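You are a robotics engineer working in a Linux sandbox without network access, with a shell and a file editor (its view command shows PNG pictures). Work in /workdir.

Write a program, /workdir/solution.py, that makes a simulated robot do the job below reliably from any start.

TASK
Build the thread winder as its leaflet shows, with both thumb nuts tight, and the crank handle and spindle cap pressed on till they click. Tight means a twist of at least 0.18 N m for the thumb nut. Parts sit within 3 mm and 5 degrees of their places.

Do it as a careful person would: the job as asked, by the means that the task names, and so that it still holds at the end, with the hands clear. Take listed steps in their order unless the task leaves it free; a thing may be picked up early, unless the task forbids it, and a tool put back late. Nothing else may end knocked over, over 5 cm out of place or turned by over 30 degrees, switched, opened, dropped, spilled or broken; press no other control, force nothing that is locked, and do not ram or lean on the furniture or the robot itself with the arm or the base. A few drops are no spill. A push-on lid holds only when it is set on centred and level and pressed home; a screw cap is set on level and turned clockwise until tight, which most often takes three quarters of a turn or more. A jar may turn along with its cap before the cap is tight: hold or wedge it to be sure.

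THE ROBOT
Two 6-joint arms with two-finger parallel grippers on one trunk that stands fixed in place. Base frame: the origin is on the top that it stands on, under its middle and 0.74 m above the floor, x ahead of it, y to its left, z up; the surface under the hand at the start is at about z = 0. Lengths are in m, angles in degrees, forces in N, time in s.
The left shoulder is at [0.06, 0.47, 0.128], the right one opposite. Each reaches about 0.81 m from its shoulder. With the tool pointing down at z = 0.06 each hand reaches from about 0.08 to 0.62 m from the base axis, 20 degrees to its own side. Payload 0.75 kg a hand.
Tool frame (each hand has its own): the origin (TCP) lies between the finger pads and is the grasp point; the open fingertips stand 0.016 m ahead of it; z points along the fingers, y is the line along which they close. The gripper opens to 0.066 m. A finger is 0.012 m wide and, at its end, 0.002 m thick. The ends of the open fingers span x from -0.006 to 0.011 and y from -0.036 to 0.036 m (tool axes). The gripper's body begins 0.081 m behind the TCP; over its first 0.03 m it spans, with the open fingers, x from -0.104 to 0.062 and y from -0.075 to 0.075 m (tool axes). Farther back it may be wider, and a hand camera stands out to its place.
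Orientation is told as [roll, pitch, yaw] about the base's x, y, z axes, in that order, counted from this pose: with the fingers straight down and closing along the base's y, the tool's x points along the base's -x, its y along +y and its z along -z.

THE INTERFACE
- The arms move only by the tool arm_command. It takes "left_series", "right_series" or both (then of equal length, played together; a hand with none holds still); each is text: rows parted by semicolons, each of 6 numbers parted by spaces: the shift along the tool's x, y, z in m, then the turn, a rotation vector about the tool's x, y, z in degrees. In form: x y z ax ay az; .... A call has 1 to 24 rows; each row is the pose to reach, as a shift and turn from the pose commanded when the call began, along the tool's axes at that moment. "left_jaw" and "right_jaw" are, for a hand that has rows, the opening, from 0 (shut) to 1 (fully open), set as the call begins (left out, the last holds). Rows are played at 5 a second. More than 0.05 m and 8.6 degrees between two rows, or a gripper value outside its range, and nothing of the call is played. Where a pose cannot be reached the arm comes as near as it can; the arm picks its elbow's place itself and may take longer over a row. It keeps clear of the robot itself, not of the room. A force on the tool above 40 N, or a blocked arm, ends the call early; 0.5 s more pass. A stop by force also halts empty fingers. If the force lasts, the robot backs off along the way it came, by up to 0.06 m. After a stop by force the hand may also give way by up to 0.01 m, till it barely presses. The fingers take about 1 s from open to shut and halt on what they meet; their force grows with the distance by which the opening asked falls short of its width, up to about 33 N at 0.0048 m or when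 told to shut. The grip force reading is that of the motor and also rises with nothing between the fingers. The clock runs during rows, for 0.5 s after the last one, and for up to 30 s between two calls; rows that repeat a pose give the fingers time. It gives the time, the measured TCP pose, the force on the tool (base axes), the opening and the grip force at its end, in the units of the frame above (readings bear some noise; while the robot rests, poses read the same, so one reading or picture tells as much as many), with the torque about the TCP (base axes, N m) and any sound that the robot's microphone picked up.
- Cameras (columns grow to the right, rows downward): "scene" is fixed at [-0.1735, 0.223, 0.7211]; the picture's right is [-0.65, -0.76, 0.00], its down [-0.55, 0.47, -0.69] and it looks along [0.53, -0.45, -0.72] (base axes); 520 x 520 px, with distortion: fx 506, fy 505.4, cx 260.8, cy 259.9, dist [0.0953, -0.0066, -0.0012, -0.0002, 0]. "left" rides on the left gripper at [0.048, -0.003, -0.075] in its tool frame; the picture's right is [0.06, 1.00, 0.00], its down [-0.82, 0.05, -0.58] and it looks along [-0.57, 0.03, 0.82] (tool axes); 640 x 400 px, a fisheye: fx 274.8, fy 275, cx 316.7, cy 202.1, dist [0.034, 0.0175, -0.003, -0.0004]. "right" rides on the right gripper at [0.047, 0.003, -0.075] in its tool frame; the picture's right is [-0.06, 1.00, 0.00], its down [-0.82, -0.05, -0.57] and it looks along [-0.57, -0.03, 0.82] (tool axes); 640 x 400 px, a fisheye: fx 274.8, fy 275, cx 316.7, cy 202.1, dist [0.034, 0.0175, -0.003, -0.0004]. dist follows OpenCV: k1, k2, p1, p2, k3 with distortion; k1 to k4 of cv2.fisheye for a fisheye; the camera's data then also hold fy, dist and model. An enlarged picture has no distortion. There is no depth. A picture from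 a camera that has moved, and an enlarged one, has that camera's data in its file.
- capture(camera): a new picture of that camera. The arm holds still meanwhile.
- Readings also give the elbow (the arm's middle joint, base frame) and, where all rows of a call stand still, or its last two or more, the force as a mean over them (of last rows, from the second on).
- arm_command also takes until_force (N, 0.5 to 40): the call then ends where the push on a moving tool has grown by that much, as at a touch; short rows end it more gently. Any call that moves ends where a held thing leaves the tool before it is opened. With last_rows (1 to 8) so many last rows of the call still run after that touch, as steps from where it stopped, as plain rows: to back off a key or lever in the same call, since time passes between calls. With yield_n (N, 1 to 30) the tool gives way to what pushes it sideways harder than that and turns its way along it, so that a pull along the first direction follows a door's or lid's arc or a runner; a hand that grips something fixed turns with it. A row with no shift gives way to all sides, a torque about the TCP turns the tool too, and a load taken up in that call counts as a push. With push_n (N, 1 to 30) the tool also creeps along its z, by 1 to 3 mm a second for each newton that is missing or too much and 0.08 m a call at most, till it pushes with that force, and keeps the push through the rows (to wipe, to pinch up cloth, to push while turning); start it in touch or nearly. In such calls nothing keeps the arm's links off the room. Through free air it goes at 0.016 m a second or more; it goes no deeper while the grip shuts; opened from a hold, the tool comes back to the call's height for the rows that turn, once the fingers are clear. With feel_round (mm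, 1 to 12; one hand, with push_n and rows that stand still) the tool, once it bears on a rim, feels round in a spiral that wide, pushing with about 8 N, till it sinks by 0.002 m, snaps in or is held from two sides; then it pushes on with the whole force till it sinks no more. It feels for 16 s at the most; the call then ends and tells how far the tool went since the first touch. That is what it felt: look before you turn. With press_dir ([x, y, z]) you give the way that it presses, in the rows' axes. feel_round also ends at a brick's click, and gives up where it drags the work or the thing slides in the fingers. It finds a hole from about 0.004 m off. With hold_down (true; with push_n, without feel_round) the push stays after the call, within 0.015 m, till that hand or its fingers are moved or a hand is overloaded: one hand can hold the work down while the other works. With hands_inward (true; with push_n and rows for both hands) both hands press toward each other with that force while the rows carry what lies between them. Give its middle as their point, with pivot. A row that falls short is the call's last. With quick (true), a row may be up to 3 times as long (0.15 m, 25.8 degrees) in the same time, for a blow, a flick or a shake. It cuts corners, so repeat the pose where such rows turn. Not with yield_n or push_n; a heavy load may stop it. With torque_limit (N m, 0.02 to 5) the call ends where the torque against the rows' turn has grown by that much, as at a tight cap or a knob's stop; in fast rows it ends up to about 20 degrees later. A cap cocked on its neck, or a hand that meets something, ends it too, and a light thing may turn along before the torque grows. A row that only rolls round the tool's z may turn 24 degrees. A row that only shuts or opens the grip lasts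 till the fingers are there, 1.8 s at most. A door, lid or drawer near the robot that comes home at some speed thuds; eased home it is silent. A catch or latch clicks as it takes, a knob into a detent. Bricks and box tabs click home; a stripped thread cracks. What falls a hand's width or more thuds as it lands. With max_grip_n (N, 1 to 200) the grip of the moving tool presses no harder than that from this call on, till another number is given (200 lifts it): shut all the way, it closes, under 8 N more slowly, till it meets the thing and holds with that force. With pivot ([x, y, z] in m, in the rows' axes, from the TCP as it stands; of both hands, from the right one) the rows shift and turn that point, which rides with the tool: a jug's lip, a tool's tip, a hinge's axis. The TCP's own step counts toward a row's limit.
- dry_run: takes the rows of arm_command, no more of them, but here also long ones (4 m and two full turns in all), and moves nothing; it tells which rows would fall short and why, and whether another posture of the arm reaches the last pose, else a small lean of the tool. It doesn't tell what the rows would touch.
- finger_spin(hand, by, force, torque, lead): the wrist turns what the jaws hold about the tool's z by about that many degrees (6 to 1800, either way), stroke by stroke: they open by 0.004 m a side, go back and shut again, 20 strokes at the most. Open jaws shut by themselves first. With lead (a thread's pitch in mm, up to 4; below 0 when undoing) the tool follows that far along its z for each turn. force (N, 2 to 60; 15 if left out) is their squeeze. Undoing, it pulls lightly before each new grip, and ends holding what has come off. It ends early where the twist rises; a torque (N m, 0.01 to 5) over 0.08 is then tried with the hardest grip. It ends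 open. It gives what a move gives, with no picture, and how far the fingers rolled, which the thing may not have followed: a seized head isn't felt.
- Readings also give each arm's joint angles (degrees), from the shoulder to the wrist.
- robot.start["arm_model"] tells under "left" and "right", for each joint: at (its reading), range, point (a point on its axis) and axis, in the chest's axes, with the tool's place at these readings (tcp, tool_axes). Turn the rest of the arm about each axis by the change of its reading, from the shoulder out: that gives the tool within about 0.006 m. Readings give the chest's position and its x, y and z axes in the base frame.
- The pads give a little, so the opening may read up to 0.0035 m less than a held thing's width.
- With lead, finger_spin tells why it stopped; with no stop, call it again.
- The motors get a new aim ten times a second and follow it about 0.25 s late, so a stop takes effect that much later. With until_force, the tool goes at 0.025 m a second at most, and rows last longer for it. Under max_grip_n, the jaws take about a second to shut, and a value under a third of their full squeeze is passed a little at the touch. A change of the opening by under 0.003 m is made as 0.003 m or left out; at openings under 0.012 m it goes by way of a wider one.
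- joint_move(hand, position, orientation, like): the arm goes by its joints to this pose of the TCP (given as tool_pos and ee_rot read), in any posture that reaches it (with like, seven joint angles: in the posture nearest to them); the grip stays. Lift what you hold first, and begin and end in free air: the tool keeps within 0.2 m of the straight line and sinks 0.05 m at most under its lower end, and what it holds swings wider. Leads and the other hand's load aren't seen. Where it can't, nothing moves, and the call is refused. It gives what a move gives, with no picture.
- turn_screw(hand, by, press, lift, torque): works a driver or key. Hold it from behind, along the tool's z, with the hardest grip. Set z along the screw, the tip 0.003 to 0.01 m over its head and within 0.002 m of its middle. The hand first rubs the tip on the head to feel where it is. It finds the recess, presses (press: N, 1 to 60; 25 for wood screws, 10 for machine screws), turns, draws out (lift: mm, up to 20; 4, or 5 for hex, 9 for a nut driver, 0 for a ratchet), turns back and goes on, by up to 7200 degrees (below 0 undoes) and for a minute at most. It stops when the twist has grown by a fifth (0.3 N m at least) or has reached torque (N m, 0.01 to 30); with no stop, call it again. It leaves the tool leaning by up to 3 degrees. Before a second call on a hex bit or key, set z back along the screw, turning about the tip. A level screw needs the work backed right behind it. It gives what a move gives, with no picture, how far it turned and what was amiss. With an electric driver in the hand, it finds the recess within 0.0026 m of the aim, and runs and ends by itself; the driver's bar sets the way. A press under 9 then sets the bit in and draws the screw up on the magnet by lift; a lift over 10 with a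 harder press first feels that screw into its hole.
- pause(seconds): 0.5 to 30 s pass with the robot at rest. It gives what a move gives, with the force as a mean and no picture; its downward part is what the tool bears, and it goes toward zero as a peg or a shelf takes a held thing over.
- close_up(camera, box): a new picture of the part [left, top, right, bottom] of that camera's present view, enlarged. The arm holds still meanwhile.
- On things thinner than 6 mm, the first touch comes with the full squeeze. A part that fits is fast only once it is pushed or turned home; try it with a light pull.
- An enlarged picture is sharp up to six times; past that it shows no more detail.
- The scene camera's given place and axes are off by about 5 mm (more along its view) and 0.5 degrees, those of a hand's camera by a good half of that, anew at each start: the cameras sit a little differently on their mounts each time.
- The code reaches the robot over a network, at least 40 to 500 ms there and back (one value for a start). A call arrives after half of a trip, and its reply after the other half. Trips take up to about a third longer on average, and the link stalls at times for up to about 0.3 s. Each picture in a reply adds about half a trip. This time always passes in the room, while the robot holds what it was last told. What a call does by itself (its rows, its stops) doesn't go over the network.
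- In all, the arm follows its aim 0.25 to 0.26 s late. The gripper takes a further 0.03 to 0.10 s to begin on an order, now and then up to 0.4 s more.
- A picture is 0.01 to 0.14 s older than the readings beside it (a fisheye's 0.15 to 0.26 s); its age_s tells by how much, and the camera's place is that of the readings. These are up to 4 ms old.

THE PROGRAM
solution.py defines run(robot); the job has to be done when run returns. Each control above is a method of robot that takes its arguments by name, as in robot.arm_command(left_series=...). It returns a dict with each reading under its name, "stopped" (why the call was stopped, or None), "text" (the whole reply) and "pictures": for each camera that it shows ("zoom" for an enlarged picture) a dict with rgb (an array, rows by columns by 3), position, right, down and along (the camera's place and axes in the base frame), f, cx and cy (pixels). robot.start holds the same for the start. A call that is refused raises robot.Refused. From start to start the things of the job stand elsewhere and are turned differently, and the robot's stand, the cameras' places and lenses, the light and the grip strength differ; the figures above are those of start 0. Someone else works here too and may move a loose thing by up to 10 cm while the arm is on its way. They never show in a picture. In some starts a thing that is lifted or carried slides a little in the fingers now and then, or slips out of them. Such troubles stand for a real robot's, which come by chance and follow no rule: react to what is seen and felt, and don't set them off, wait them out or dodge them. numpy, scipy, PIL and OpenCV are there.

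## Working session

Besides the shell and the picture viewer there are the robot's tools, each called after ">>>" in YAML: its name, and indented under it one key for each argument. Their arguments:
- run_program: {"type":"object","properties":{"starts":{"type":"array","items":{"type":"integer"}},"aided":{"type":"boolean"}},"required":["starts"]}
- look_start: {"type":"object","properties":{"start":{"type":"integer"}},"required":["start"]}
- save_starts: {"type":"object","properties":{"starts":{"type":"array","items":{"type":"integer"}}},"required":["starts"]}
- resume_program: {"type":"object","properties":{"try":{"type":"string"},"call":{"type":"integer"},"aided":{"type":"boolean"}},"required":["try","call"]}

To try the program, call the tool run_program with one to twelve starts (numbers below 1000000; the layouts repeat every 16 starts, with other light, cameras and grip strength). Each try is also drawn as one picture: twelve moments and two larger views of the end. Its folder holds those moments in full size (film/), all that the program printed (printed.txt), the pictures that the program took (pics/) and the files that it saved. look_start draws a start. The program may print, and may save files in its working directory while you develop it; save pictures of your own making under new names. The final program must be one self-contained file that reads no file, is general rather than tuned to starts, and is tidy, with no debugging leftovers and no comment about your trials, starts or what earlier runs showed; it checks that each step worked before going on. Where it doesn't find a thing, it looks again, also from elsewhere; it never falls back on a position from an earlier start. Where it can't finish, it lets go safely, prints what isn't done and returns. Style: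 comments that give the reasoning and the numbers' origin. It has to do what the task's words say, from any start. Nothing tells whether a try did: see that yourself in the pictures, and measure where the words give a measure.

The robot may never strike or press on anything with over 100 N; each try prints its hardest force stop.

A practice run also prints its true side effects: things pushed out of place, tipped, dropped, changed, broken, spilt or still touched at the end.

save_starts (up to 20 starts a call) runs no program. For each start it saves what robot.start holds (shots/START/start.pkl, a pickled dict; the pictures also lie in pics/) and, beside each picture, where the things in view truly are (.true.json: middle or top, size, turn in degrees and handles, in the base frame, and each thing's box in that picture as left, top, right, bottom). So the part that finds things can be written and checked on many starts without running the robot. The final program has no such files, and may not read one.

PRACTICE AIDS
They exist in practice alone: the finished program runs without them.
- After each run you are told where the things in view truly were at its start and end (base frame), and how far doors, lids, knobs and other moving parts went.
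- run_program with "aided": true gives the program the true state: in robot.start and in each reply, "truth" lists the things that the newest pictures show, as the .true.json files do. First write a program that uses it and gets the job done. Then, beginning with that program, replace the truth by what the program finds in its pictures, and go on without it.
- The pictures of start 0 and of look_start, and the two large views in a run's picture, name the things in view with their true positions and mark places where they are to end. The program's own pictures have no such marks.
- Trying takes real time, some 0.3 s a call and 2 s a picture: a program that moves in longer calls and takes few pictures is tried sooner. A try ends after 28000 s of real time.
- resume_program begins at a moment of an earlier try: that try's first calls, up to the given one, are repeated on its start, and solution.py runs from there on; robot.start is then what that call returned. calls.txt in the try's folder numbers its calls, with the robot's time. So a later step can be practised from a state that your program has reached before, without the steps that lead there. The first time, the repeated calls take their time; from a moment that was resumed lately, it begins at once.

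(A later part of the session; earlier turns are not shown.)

View /tmp/a.png

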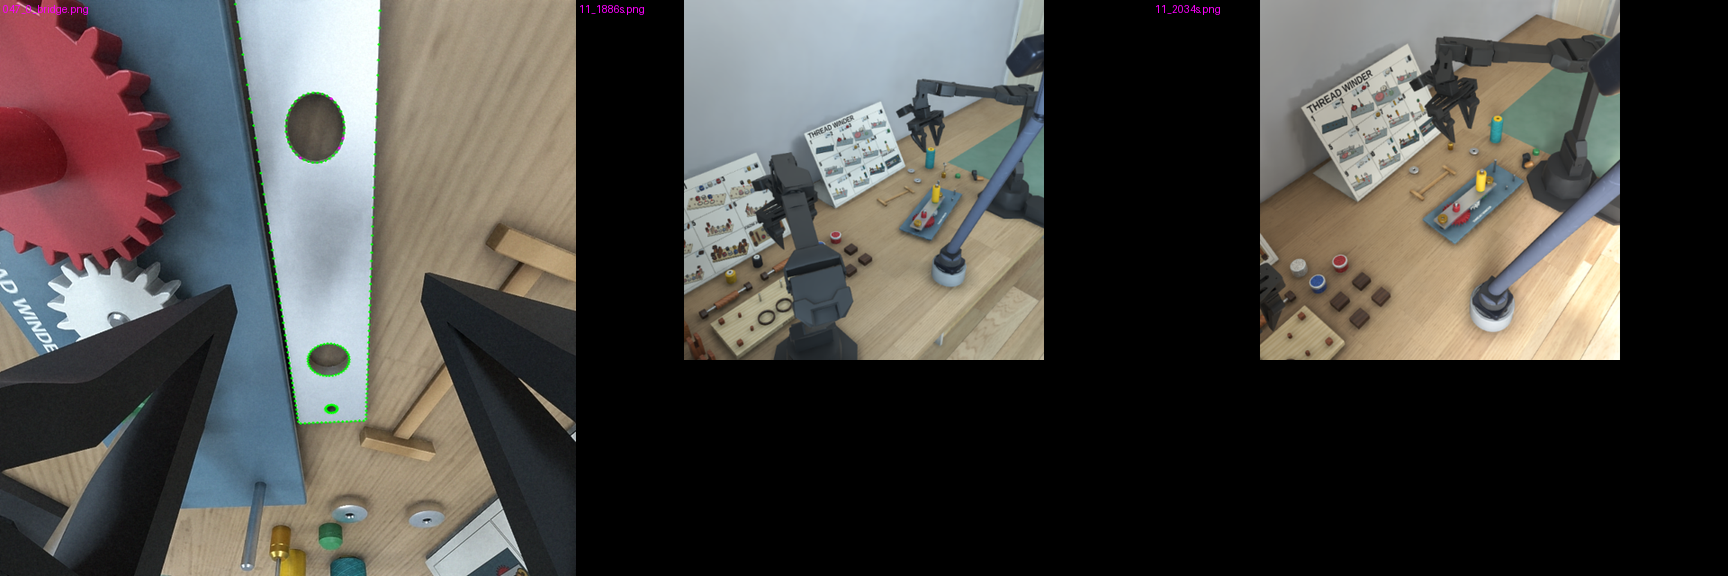

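```bash
cd /workdir && ls && ls dev src && wc -l src/*.py && free -m
```

```text
build.py
dev
mont.py
pics
runs
shots
show.sh
solution.py
src
start0
dev:
__pycache__
allsurveys.py
calib.pkl
common.py
devtools.py
e1.py
edit.py
fitarm.py
geo.py
guides.pkl
kin.py
layouts48.pkl
layouts56.pkl
lib0.py
load.py
models0.py
models1.py
nuts.py
par1.pkl
par2.pkl
probe.pkl
probe2.pkl
probe3.pkl
r1.py
r2.py
r3.py
r4.py
r5.py
r6.py
r7.py
scenes.py
selfc.py
solution_052.py
src_046
src_048
src_052
stats.py
survey.pkl
surveys.py
util.py

src:
a_geometry.py
b_shapes.py
c_vision.py
d_finder.py
e_arm.py
f_hand.py
g_plan.py
h_build.py
i_run.py
  118 src/a_geometry.py
  297 src/b_shapes.py
  162 src/c_vision.py
  145 src/d_finder.py
   91 src/e_arm.py
  184 src/f_hand.py
  191 src/g_plan.py
  650 src/h_build.py
   20 src/i_run.py
 1858 total
               total        used        free      shared  buff/cache   available
Mem:            3984         393        3583          13         263        3591
Swap:              0           0           0
```

```bash
cd /workdir && cat src/a_geometry.py src/b_shapes.py src/c_vision.py
```

```text
"""Builds the thread winder in the order of its leaflet.

The arm's readings are off by degrees, while the bores leave some tenths of a millimetre, so
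everything is measured with the hand's camera: edge models of the base and of the parts are fitted
to its pictures. Views of the base calibrate the joints, each part is measured again in the fingers,
and only the last centimetres are driven by the readings.

Lengths are in mm and angles in radians, unless said otherwise; a pose is a 4 x 4 matrix. A part's
origin is the middle of its underside. Sizes were measured in enlarged pictures of the parts.
"""
import cv2
import numpy as np
from numpy.linalg import inv
from scipy.spatial import ConvexHull
from scipy.spatial.transform import Rotation

DEG = np.pi / 180
UP = np.array([0.0, 0.0, 1.0])
DOWN = np.diag([-1.0, 1.0, -1.0])  # the tool's axes at zero roll, pitch and yaw


class Trouble(Exception):
    """A step that could not be done or confirmed."""


# ---------------------------------------------------------------- geometry

def frame(axes=np.eye(3), at=(0, 0, 0)):
    pose = np.eye(4)
    pose[:3, :3], pose[:3, 3] = axes, at
    return pose


def rot(vector):
    return cv2.Rodrigues(np.asarray(vector, float))[0]


def rotvec(axes):
    return Rotation.from_matrix(axes).as_rotvec()


def twist(vector):
    return frame(rot(vector[3:]), vector[:3])


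def untwist(pose):
    return np.r_[pose[:3, 3], rotvec(pose[:3, :3])]


def flat(x=0.0, y=0.0, z=0.0, yaw=0.0):
    return frame(rot([0, 0, yaw]), (x, y, z))


def apply(pose, points):
    return np.asarray(points, float) @ pose[:3, :3].T + pose[:3, 3]


def unit(vectors):
    return vectors / np.maximum(np.linalg.norm(vectors, axis=-1, keepdims=True), 1e-12)


def norm(vector):
    return float(np.linalg.norm(vector))


def yaw_of(pose):
    return np.arctan2(pose[1, 0] - pose[0, 1], pose[0, 0] + pose[1, 1])


def tilt_of(pose):
    return np.arccos(np.clip(pose[2, 2], -1, 1))


def wrap(angle, period=2 * np.pi):
    return (angle + period / 2) % period - period / 2


def nearest_rotation(matrix):
    u, _, vt = np.linalg.svd(matrix)
    return u @ vt


def ring(count, radius=1.0, z=0.0):
    angles = np.arange(count) * 2 * np.pi / count
    return np.c_[radius * np.cos(angles), radius * np.sin(angles), np.full(count, float(z))]


def corners(xs, ys, zs):
    return [(x, y, z) for x in xs for y in ys for z in zs]


def hull(points):
    """A convex solid, as rows (normal, offset) of its bounding planes."""
    planes = ConvexHull(np.asarray(points, float)).equations
    return planes[np.unique(planes.round(6), axis=0, return_index=True)[1]]


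def drum(x, y, radius, z0, z1):
    """A standing cylinder as a twelve-sided solid of about the same section."""
    sides = ring(12)
    return np.r_[np.c_[sides, -sides @ [x, y, 0] - 0.985 * radius], [[0, 0, 1, -z1], [0, 0, -1, z0]]]


def moved(solid, pose):
    normals = solid[:, :3] @ pose[:3, :3].T
    return np.c_[normals, solid[:, 3] - normals @ pose[:3, 3]]


def hidden(points, eye, solid, margin):
    """Whether the sight lines from the points to the eye cross the solid, grown by the margin."""
    a = points @ solid[:, :3].T + solid[:, 3] - margin
    b = solid[:, :3] @ eye + solid[:, 3] - margin
    cross = a / np.where(a == b, 1e-9, a - b)
    enter = np.where((a > 0) & (b <= 0), cross, 0).max(1)
    leave = np.where((a <= 0) & (b > 0), cross, 1).min(1)
    return ~((a > 0) & (b > 0)).any(1) & (enter < leave)


# ---------------------------------------------------------------- shapes

class Shape:
    """The edges that a thing shows, the solids that hide what is behind it, and its bulk.

    Edges are sharp creases, the outlines of turned walls and the outlines of rounded ribs. The bulk
    is a cloud of points with a radius each, which the gripper has to keep clear of.
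    """

    def __init__(self):
        self.creases = np.zeros((0, 13))  # point, tangent, the two faces' normals, own solid
        self.ribs = np.zeros((0, 11))  # point on the axis, tangent, outward, radius, own solid
        self.walls = []  # x, y, lower radius and height, upper radius and height, own solid
        self.solids = []
        self.bulk = np.zeros((0, 4))

    def crease(self, points, tangents, face_a, face_b):
        columns = [np.broadcast_to(c, points.shape) for c in (points, tangents, face_a, face_b)]
        self.creases = np.r_[self.creases, np.c_[(*columns, np.full(len(points), len(self.solids)))]]
        return self

    def line(self, a, b, face_a, face_b, count):
        a, b = np.array(a, float), np.array(b, float)
        return self.crease(np.linspace(a, b, 2 * count + 1)[1::2], unit(b - a), face_a, face_b)

    def rib(self, a, b, radius, outward, count):
        a, b = np.array(a, float), np.array(b, float)
        rest = np.r_[unit(b - a), unit(np.array(outward, float)), radius, len(self.solids)]
        self.ribs = np.r_[self.ribs, np.c_[np.linspace(a, b, 2 * count + 1)[1::2], np.tile(rest, (count, 1))]]
        return self

    def circle(self, radius, z, x=0.0, y=0.0, faces=((0, 1), (0, 1))):
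        out = ring(24 if radius < 6.5 else 40)
        return self.crease(out * radius + (x, y, z), np.cross(UP, out), *[out * r + UP * h for r, h in faces])

    def lathe(self, profile, x=0.0, y=0.0, smooth=()):
        """A turned piece; its profile (radius, height) runs from the foot up and in over the top."""
        profile = np.array(profile, float)
        steps = unit(np.diff(profile, axis=0))
        faces = np.r_[[[0, -1]], np.c_[steps[:, 1], -steps[:, 0]], [[0, 1]]]
        for i, (radius, z) in enumerate(profile):
            if i not in smooth:
                self.circle(radius, z, x, y, faces[i:i + 2])
        for a, b in zip(profile[:-1], profile[1:]):
            if b[1] - a[1] > 1.9:
                self.walls.append((x, y, *a, *b, len(self.solids)))
        return self.round_solid(profile[:, 0].max(), profile[0, 1], profile[-1, 1], x, y)

    def round_solid(self, radius, z0, z1, x=0.0, y=0.0):
        self.solids.append(drum(x, y, radius, z0, z1))
        for z in np.linspace(z1, z0, int((z1 - z0) / 7) + 2):
            if radius < 4.5:
                points = np.array([[x, y, z, radius]])
            else:
                count = int(radius * 0.9) + 6
                points = np.c_[ring(count, radius, z) + (x, y, 0), np.zeros(count)]
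            self.bulk = np.r_[self.bulk, points]
        return self

    def box_solid(self, xs, ys, zs):
        self.solids.append(hull(corners(xs, ys, zs)))
        top = np.array(corners(*[np.linspace(a, b, int((b - a) / 7) + 2) for a, b in (xs, ys)], zs[1:]))
        # Inside the rim the points are sunk balls that touch each other, so that no fingertip fits between them.
        radii = 3.5 * (np.ptp(top, axis=0)[:2] / 2 - abs(top - top.mean(0))[:, :2] > 3.5).all(1)
        self.bulk = np.r_[self.bulk, np.c_[top - np.outer(radii, UP), radii]]
        return self

    def rounded_box(self, xs, ys, zs, radius, pitch):
        (x0, x1), (y0, y1), (z0, z1) = [(a + radius, b - radius) for a, b in (xs, ys, zs)]
        for z, up in ((z0, -1), (z1, 1)):
            for side, x, y in ((-1, x0, y0), (1, x1, y1)):
                self.rib((x0, y, z), (x1, y, z), radius, (0, side, up), int((x1 - x0) / pitch))
                self.rib((x, y0, z), (x, y1, z), radius, (side, 0, up), int((y1 - y0) / pitch))
        return self.box_solid(*[(a + radius / 2, b - radius / 2) for a, b in (xs, ys, zs)])

    def bore(self, radius, z):
        """The mouth of a bore, with its 1 mm chamfer."""
        return self.circle(radius + 1, z).circle(radius, z - 1)

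    def teeth(self, count):
        """The top outline of a 12 mm thick gear of module 3, with a tooth on the x axis."""
        pitch = 1.5 * count
        flank = np.array([(pitch - 3.75, 2.05, 12), (pitch, 1.73, 12), (pitch + 2.4, 0.62, 12)])
        tooth = np.r_[flank * (1, -1, 1), flank[::-1]]
        outline = np.concatenate([apply(flat(yaw=k * 2 * np.pi / count), tooth) for k in range(count)])
        for a, b in zip(outline, np.roll(outline, -1, 0)):
            self.line(a, b, UP, UP, 2 if norm(b - a) > 2.5 else 1)
        self.round_solid(pitch + 2.4, 0, 11.9)
        self.solids[-1] = drum(0, 0, pitch, 0, 11.9)
        return self

    def edges(self, eye, others=()):
        """Points and tangents of the edges seen from the eye, past the other solids."""
        c, r = self.creases, self.ribs
        sight = unit(eye - c[:, :3])
        facing = np.maximum((sight * c[:, 6:9]).sum(1), (sight * c[:, 9:12]).sum(1)) > 0.03
        found = [c[facing][:, [0, 1, 2, 3, 4, 5, 12]]]
        aside = unit(np.cross(r[:, 3:6], eye - r[:, :3]))
        lean = (aside * r[:, 6:9]).sum(1)
        rims = r[:, :3] + aside * (np.sign(lean) * r[:, 9])[:, None]
        found.append(np.c_[rims, r[:, 3:6], r[:, 10]][abs(lean) > 0.7071])
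        for x, y, r0, z0, r1, z1, own in self.walls:
            dx, dy = eye[0] - x, eye[1] - y
            cosine = (r0 + (r1 - r0) / (z1 - z0) * (eye[2] - z0)) / max(np.hypot(dx, dy), 1e-6)
            count = int(np.clip((z1 - z0) / 1.5, 3, 16))
            for side in (-1, 1) if abs(cosine) < 0.9 else ():
                angle = np.arctan2(dy, dx) + side * np.arccos(cosine)
                a, b = [np.array([x + k * np.cos(angle), y + k * np.sin(angle), z]) for k, z in ((r0, z0), (r1, z1))]
                rest = np.tile(np.r_[unit(b - a), own], (count, 1))
                found.append(np.c_[np.linspace(a, b, 2 * count + 1)[1::2], rest])
        found = np.concatenate(found)
        for k, solid in enumerate(self.solids):
            found = found[(found[:, 6] == k) | ~hidden(found[:, :3], eye, solid, -0.1)]
        for solid in others:
            found = found[~hidden(found[:, :3], eye, solid, 0.8)]
        return found[:, :3], found[:, 3:6]


# The base's pins by the part that each takes: x, y, radius and height of the tip. Its plate's top is at 16.
PINS = {"stud A": (-137.1, 0.35, 2.94, 52.25), "stud B": (58.0, 0.35, 2.94, 52.25),
        "red gear": (-82.8, 0.35, 4.0, 32.0), "white gear": (-22.27, 0.35, 4.0, 32.0),
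        "green gear": (20.18, 0.35, 4.0, 32.0), "thread guide": (90.65, -41.72, 3.0, 30.1),
        "tension disc": (132.85, -35.68, 3.0, 42.05), "spool": (125.2, 30.9, 4.03, 65.5)}


def base_shape():
    shape = Shape().rounded_box((-155, 155), (-59.85, 59.85), (7, 16), 1.5, 4.2)
    for name, (x, y, radius, top) in PINS.items():
        chamfer = 1.0
        if name.endswith("gear"):
            shape.lathe([(8.8, 16), (8.8, 17.8)], x, y)
            chamfer = 1.18
        shape.lathe([(radius, 16), (radius, top - chamfer), (radius - chamfer, top)], x, y, smooth=[0])
    return shape


def bridge_shape():
    shape = Shape()
    for z, up in ((0, -UP), (7.8, UP)):
        for side in (-1, 1):
            shape.line((-109.5, 21 * side, z), (109.5, 21 * side, z), up, (0, side, 0), 60)
            shape.line((109.5 * side, -21, z), (109.5 * side, 21, z), up, (side, 0, 0), 16)
    for x, radius in ((-97.55, 3.55), (-43.25, 10.1), (59.75, 11.1), (97.55, 3.55)):
        shape.circle(radius, 7.8, x)
    return shape.box_solid((-109.5, 109.5), (-21, 21), (0, 7.8))


def rest_shape():
    """The H of sticks under the loose bridge, in the bridge's frame; it stays when that is taken."""
    shape = Shape().box_solid((-60, 60), (-6, 6), (-10, -2))
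    return shape.box_solid((-78, -60), (-32, 32), (-10, 0)).box_solid((60, 78), (-32, 32), (-10, 0))


def nut_shape():
    """A twelve-sided wheel, 26 across its flats, on a boss."""
    shape = Shape().circle(3.85, 0, faces=[(0, -1)] * 2).lathe([(7.1, 0), (7.1, 4)], smooth=[1]).circle(3.2, 13)
    for k in range(12):
        turn, half = rot([0, 0, k * np.pi / 6]), np.tan(np.pi / 12)
        for r, z, a, b in ((12.4, 4, -UP, (0.7, 0, -0.7)), (13, 4.6, (0.7, 0, -0.7), (1, 0, 0)),
                           (13, 12.4, (1, 0, 0), (0.7, 0, 0.7)), (12.4, 13, (0.7, 0, 0.7), UP)):
            shape.line(turn @ (r, -r * half, z), turn @ (r, r * half, z), turn @ a, turn @ b, 4)
    return shape.round_solid(13.2, 4, 13)


def guide_shape():
    """A brass foot with a wire, and on that a twelve-sided eye which faces along x."""
    shape = Shape().lathe([(8.9, 0), (8.9, 15.5), (8.9, 20.5), (5.95, 23.5)])
    shape.lathe([(1.95, 23.5), (1.95, 52.5)], smooth=[0, 1])
    middle, spokes = 61.25 * UP, ring(12)[:, ::-1]
    for u, v in zip(spokes, np.roll(spokes, 1, 0)):
        for outward in (u + v, -u - v, (1, 0, 0), (-1, 0, 0)):
            shape.rib(middle + 6.93 * u, middle + 6.93 * v, 1.9, outward, 4)
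        ends = [middle + (6.93 + r) * spoke + (x, 0, 0) for spoke in (u, v) for r, x, _ in ring(8, 1.75)]
        shape.solids.append(hull(ends))
    shape.bulk = np.r_[shape.bulk, np.c_[middle + 6.93 * spokes, np.full(12, 2)]]
    return shape


def crank_shape():
    """The origin is under the hub; the arm and the knob lie toward -x."""
    shape = Shape().lathe([(12, 0), (12, 10.3), (12, 14.1), (10.8, 15.3)])
    shape.lathe([(6, 9), (9, 13.8), (9, 33.5), (6, 37.7)], -40.2, smooth=[2])
    return shape.rounded_box((-46.2, -8), (-7, 7), (0, 8.9), 1.7, 2.0)


def tube_shape(radius, height, bore):
    profile = [(radius - 0.6, 0), (radius, 0.6), (radius, height - 0.6), (radius - 0.6, height)]
    return Shape().bore(bore, height).lathe(profile, smooth=[0])


def finger_shape(gap):
    """The fingers in the tool's frame: wedges whose tips lie off its axis, toward the camera."""
    shape = Shape()
    for side in (-1, 1):
        def corner(back, near, outer):
            return (10.5 + 0.196 * back if near else 0.5 - 0.363 * back,
                    side * (gap / 2 + (1.64 + 0.452 * back if outer else 0.102 * back)), 16 - back)
        inward = (0, -side, 0)
        shape.line(corner(0, 0, 0), corner(0, 1, 0), inward, UP, 14)
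        shape.line(corner(0, 1, 0), corner(0, 1, 1), (1, 0, 0), UP, 3)
        shape.line(corner(1, 0, 0), corner(40, 0, 0), inward, (-1, 0, 0), 25)
        shape.line(corner(1, 1, 1), corner(35, 1, 1), (1, 0, 0.3), (0, side, 0), 25)
        shape.line(corner(1, 1, 0), corner(40, 1, 0), (1, 0, 0.3), inward, 12)
        shape.solids.append(hull([corner(b, n, o) for b in (0, 62) for n in (0, 1) for o in (0, 1)]))
        shape.solids.append(hull(corners((-25, 31), (side * (gap / 2 + 6), side * (gap / 2 + 32)), (-44, -81))))
    return shape


def leaflet_shape():
    """An A3 card that stands on its long edge and leans back, toward +x, at 64 degrees."""
    shape, slope = Shape(), np.array([np.cos(64 * DEG), 0, np.sin(64 * DEG)])
    face, left = np.cross(slope, (0, 1, 0)), np.array([0, 210, 0])
    shape.line(-left, left, face, face, 60)
    for corner in (left, -left):
        shape.line(corner, corner + 90 * slope, face, face, 15)
    sheet = [k * left + s * slope for k in np.linspace(-1, 1, 36) for s in np.arange(0, 298, 11)]
    shape.bulk = np.c_[sheet, np.zeros(len(sheet))]
    shape.solids.append(hull([k * left + p for k in (-1, 1) for p in (0 * slope, 297 * slope, (260, 0, 0))]))
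    return shape


class Grip:
    """A way to hold a part: its width there, and how high above its underside the fingertips end.

    across is the turn between the directions, from its y on, along which the fingers may close;
    x is where along the part they do so. A second-best way has a cost, in mm of room.
    """

    def __init__(self, width, tips, across=15, x=0.0, cost=0, play=18):
        self.width, self.tips, self.across, self.x, self.cost = width, tips, across, x, cost
        self.opening = min(width + play, 66)

    def narrow(self):
        """For a part that is hemmed in: the fingers open less and, being wedges, go less deep."""
        return Grip(self.width, self.tips + 3, self.across, self.x, self.cost + 7, 5)


class Kind:
    """What is known of one kind of thing.

    patch: colour, height, half length and half width of its top face (a disc has no length).
    period: the turn, in degrees, after which it looks the same; 0 if it is round.
    lies: how high above the table it lies while it is loose.
    falls: for a part that tumbles when it slips out, how high its middle lies upright, on its side and on its head.
    """

    def __init__(self, name, shape, patch=None, period=0, *grips, count=1, lies=0, falls=()):
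        self.name, self.shape, self.patch, self.period = name, shape, patch, period * DEG
        self.grips = [*grips, *[grip.narrow() for grip in grips]]
        self.count, self.lies, self.falls, self.height = count, lies, falls, shape.bulk[:, 2].max()

    def tipped(self, spot, quarters, heading):
        """Its pose on that spot when it has tipped toward the heading by so many quarter turns."""
        middle = flat(*spot + self.falls[quarters] * UP, heading)
        return middle @ frame(rot([0, quarters * np.pi / 2, 0])) @ flat(z=-self.falls[0])


# Large and distinct things come first: once found, they explain what might be taken for a small one.
KINDS = {kind.name: kind for kind in (
    Kind("base", base_shape(), ("blue", 16, 155, 60), 360),
    Kind("leaflet", leaflet_shape(), ("pale", 0, 210, 0), 360),
    # The bridge is thin, so the fingers reach past it where they can; in its place the gears lie 3.3 under it.
    Kind("bridge", bridge_shape(), ("pale", 8, 109, 21), 360, Grip(42, -1.5, 180), Grip(42, 0.5, 180, cost=1), lies=10),
    Kind("red gear", Shape().teeth(24).lathe([(9.45, 12), (9.45, 39.8), (8.25, 41)])
         .lathe([(6, 41), (6, 50.8), (4.8, 52)]), ("red", 12, 0, 36), 15, Grip(18.9, 22)),
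    Kind("white gear", Shape().circle(4.3, 12).teeth(16), ("pale", 12, 0, 24), 22.5, Grip(52.8, 3, 22.5)),
    Kind("green gear", Shape().teeth(12).lathe([(10.45, 12), (10.45, 26)])
         .lathe([(6, 26), (6, 97.8), (4.8, 99)]), ("green", 12, 0, 18), 30, Grip(12, 33)),
    Kind("spool", Shape().lathe([(17, 4), (18.6, 6), (18.6, 87.8)], smooth=[0]).bore(4.35, 92)
         .lathe([(12.7, 87.8), (12.7, 92)]), ("yellow", 92, 0, 12.7), 0, Grip(37.2, 55)),
    Kind("core", tube_shape(13.4, 62, 6.3), ("yellow", 62, 0, 13.4), 0, Grip(26.8, 32)),
    Kind("crank", crank_shape(), ("black", 15, 0, 12), 360, Grip(24, 3, 180), Grip(18, 18, x=-40.2, cost=7)),
    Kind("cap", Shape().lathe([(10.95, 0), (10.95, 9), (10.95, 12), (8, 15)]), ("green", 12, 0, 11), 0, Grip(21.9, 3)),
    Kind("thumb nut", nut_shape(), ("yellow", 13, 0, 13), 30, Grip(26, 3, 30), count=2, falls=(6.5, 13, 6.5)),
    Kind("thread guide", guide_shape(), ("yellow", 20, 0, 9), 180, Grip(17.8, 6), falls=(10, 8.9)),
    Kind("tension disc", Shape().bore(3.3, 9).lathe([(14.95, 0.9), (14.95, 8), (4.3, 9)], smooth=[2]),
         ("pale", 8, 0, 15), 0, Grip(29.9, 2), count=2),
    Kind("sleeve", tube_shape(7.95, 17.1, 3.25), ("black", 17, 0, 8), 0, Grip(15.9, 5), count=2),
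    Kind("rest", rest_shape(), count=0))}


class Thing:
    def __init__(self, kind, pose, fitted=False):
        self.kind, self.pose, self.fitted = kind, pose, fitted

    @property
    def quarters(self):
        """By how many quarter turns it has tipped over."""
        return round(tilt_of(self.pose) / (np.pi / 2)) if self.kind.falls else 0

    def solids(self):
        return [moved(solid, self.pose) for solid in self.kind.shape.solids]

    def bulk(self):
        return np.c_[apply(self.pose, self.kind.shape.bulk[:, :3]), self.kind.shape.bulk[:, 3]]


# ---------------------------------------------------------------- fitting shapes to pictures

class View:
    """A picture (the fisheye's own or an enlarged, undistorted part) and the pose of its camera."""

    def __init__(self, picture):
        self.rgb = picture["rgb"]
        self.fisheye = picture["dist"] if picture.get("model") == "fisheye" else None
        self.focal = np.array([picture["f"], picture.get("fy", picture["f"])])
        # Laid over an enlarged picture, the fisheye's own lies 0.37 pixels up and to the left.
        self.centre = np.array([picture["cx"], picture["cy"]]) - (0 if self.fisheye is None else 0.37)
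        self.size = np.array(self.rgb.shape[1::-1])
        axes = nearest_rotation(np.c_[picture["right"], picture["down"], picture["along"]])
        self.pose = frame(axes, 1000 * np.array(picture["position"]))
        self.fingers, self.cache = [], {}  # the solids of the fingers as they stood

    def pixels(self, points):
        """Where points in the camera's frame show."""
        if self.fisheye is None:
            return points[..., :2] / np.maximum(points[..., 2:], 1) * self.focal + self.centre
        radius = np.hypot(points[..., 0], points[..., 1]) + 1e-9
        angle = np.arctan2(radius, points[..., 2])
        bent = angle * np.polyval([*self.fisheye[::-1], 1], angle * angle)
        return points[..., :2] * (bent / radius)[..., None] * self.focal + self.centre

    def project(self, points):
        return self.pixels(apply(inv(self.pose), points))

    def shows(self, pixels):
        inside = ((pixels > 3) & (pixels < self.size - 4)).all(-1)
        if self.fisheye is not None:  # the picture is black outside the lens's circle
            inside &= np.linalg.norm((pixels - self.centre) / self.focal, axis=-1) < 1.1
        return inside

    def smooth(self, sigma):
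        """The square root evens out the contrast of dark and bright edges."""
        if sigma not in self.cache:
            self.cache[sigma] = cv2.GaussianBlur(22 * np.sqrt(self.rgb.astype(np.float32) + 12), (0, 0), sigma)
        return self.cache[sigma]

    def grain(self, sigma):
        """Direction (as a doubled angle) and presence of edges, spread over sigma pixels."""
        if ("grain", sigma) not in self.cache:
            image = self.smooth(0.8 if sigma < 2 else 1.2)
            gx, gy = cv2.Sobel(image, -1, 1, 0, scale=1 / 8), cv2.Sobel(image, -1, 0, 1, scale=1 / 8)
            xx, yy, xy = [np.einsum("ijk,ijk->ij", a, b) for a, b in ((gx, gx), (gy, gy), (gx, gy))]
            field = np.dstack([xx - yy, 2 * xy, xx + yy]) / (xx + yy + 30)[..., None]
            self.cache["grain", sigma] = cv2.GaussianBlur(field, (0, 0), sigma) * sigma ** 0.7
        return self.cache["grain", sigma]


def sample(image, pixels):
    return cv2.remap(image, pixels.astype(np.float32), None, cv2.INTER_LINEAR, borderMode=cv2.BORDER_REPLICATE)


def outline(view, shape, pose, others):
    """The shape's visible edge points, with their pixels and their normals in the picture."""
    back, seen = inv(pose), inv(view.pose) @ pose
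    points, tangents = shape.edges(apply(back, view.pose[:3, 3]), [moved(s, back) for s in (*others, *view.fingers)])
    ahead = apply(seen, points)
    pixels = view.pixels(ahead)
    along = unit(view.pixels(apply(seen, points + 0.1 * tangents)) - pixels)
    keep = view.shows(pixels) & (ahead[:, 2] > 5)
    return points[keep], pixels[keep], np.c_[along[keep, 1], -along[keep, 0]]


def sensitivity(view, pose, points, normals):
    """How far each edge point moves across its edge for a small twist of the shape."""
    seen = inv(view.pose) @ pose
    pixels = view.pixels(apply(seen, points))
    steps = [0.01 * axis for axis in np.eye(3)] + [1e-4 * np.cross(axis, points) for axis in np.eye(3)]
    shifts = [((view.pixels(apply(seen, points + step)) - pixels) * normals).sum(1) for step in steps]
    return np.transpose(shifts) / np.repeat([0.01, 1e-4], 3)


def nearest_edges(view, pixels, normals, reach):
    """Offset and clearness (0 to 1) of the best edge within reach of each point, along its normal."""
    offsets = np.arange(-reach - 1, reach + 1.01, 0.5)
    probes = pixels[:, None] + offsets[:, None] * normals[:, None]
    along = np.c_[-normals[:, 1], normals[:, 0]][:, None]
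    profile = sum(sample(view.smooth(0.7), probes + k * along) for k in (-1.2, 0, 1.2)) / 3
    slope = np.linalg.norm(profile[:, 2:] - profile[:, :-2], axis=-1)
    before, here, after = slope[:, :-2], slope[:, 1:-1], slope[:, 2:]
    clear = np.where((here >= before) & (here > after) & (here > 2), here / (here + 8), 0)
    best = np.arange(len(pixels)), (clear * np.exp(-2 * (offsets[2:-2] / reach) ** 2)).argmax(1)
    bend = np.minimum(before[best] - 2 * here[best] + after[best], -1e-6)
    return np.where(clear[best] > 0, offsets[2:-2][best[1]] + (before[best] - after[best]) / bend / 4, 0), clear[best]


class Fit:
    """A pose, the share of the expected edges that was found there, and how well they fix it."""

    def __init__(self, pose, share=0.0, information=np.zeros((6, 6)), count=0):
        self.pose, self.share, self.information, self.count = pose, share, information, count


def spread(shift, tilt=0.0, yaw=0.0, height=None):
    """Standard deviations for a pose, from mm and degrees."""
    return np.maximum([shift, shift, shift if height is None else height, tilt * DEG, tilt * DEG, yaw * DEG], 1e-5)


def refine(shape, pose, views, doubt, others=(), prior=None, reaches=(6, 4, 2.5, 2)):
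    """Robust least squares of the distances to the nearest edges, with the prior pose as a soft tie."""
    prior = pose if prior is None else prior
    for reach in reaches:
        rows = []
        for view in views:
            points, pixels, normals = outline(view, shape, pose, others)
            if len(points):
                rows.append(np.c_[sensitivity(view, pose, points, normals),
                                  np.transpose(nearest_edges(view, pixels, normals, reach))])
        if not rows:
            return Fit(pose)
        rows = np.concatenate(rows)
        moves, offsets, clear = rows[:, :6], rows[:, 6], rows[:, 7]
        pull, step = untwist(inv(prior) @ pose) / doubt ** 2, np.zeros(6)
        for _ in range(5):
            weights = clear / (1 + (4 * (offsets - moves @ step) / reach) ** 2) / (reach / 2) ** 2
            information = moves.T @ (moves * weights[:, None])
            step = np.linalg.solve(information + np.diag(doubt ** -2), moves.T @ (weights * offsets) - pull)
        pose = pose @ twist(step)
    return Fit(pose, np.mean((abs(offsets - moves @ step) < 0.8) & (clear > 0.25)), information, len(rows))


def search(shape, pose, views, doubt, others=(), seed=0):
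    """A random search, from blurred to sharp, for the pose whose edges lie best on the pictures'."""
    random = np.random.default_rng(seed)
    seen, speed = [], np.full(6, 1e-9)
    for view in views:
        points, _, normals = outline(view, shape, pose, others)
        some = random.permutation(len(points))[:200]
        if len(some) > 8:
            n = normals[some]
            seen.append((view, points[some], np.c_[n[:, 0] ** 2 - n[:, 1] ** 2, 2 * n.prod(1), np.full(len(n), 0.3)]))
            speed = np.maximum(speed, np.sqrt((sensitivity(view, pose, points[some], n) ** 2).mean(0)))
    if not seen:
        return pose
    trials = np.r_[np.zeros((1, 6)), random.normal(size=(1200, 6)) * doubt]
    for blur in [b for b in (12, 6, 3) if b < norm(speed * doubt) / 3] + [1.5]:
        for narrowing in (0.8, 0.4):
            turns, scores = Rotation.from_rotvec(trials[:, 3:]).as_matrix(), 0
            for view, points, wanted in seen:
                there = inv(view.pose) @ pose
                ahead = points @ (there[:3, :3] @ turns).transpose(0, 2, 1) + apply(there, trials[:, :3])[:, None]
                scores = scores + np.einsum("ijk,jk->i", sample(view.grain(blur), view.pixels(ahead)), wanted)
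            best = trials[np.argsort(-scores * np.exp(-0.02 * ((trials / doubt) ** 2).sum(1)))[:30]]
            step = np.minimum(blur * narrowing / speed, 0.4 * doubt)
            trials = np.r_[best, np.repeat(best, 12, 0) + random.normal(size=(360, 6)) * step]
    return pose @ twist(best[0])


def locate(shape, pose, views, doubt, others=(), enough=0.7, tries=2):
    """The best fit near the pose; further searches only while too few of the edges match."""
    best = Fit(pose)
    for seed in range(tries):
        fit = refine(shape, search(shape, pose, views, doubt, others, seed), views, doubt, others, pose)
        best = max(best, fit, key=lambda f: f.share)
        if best.share >= enough:
            break
    return best
```

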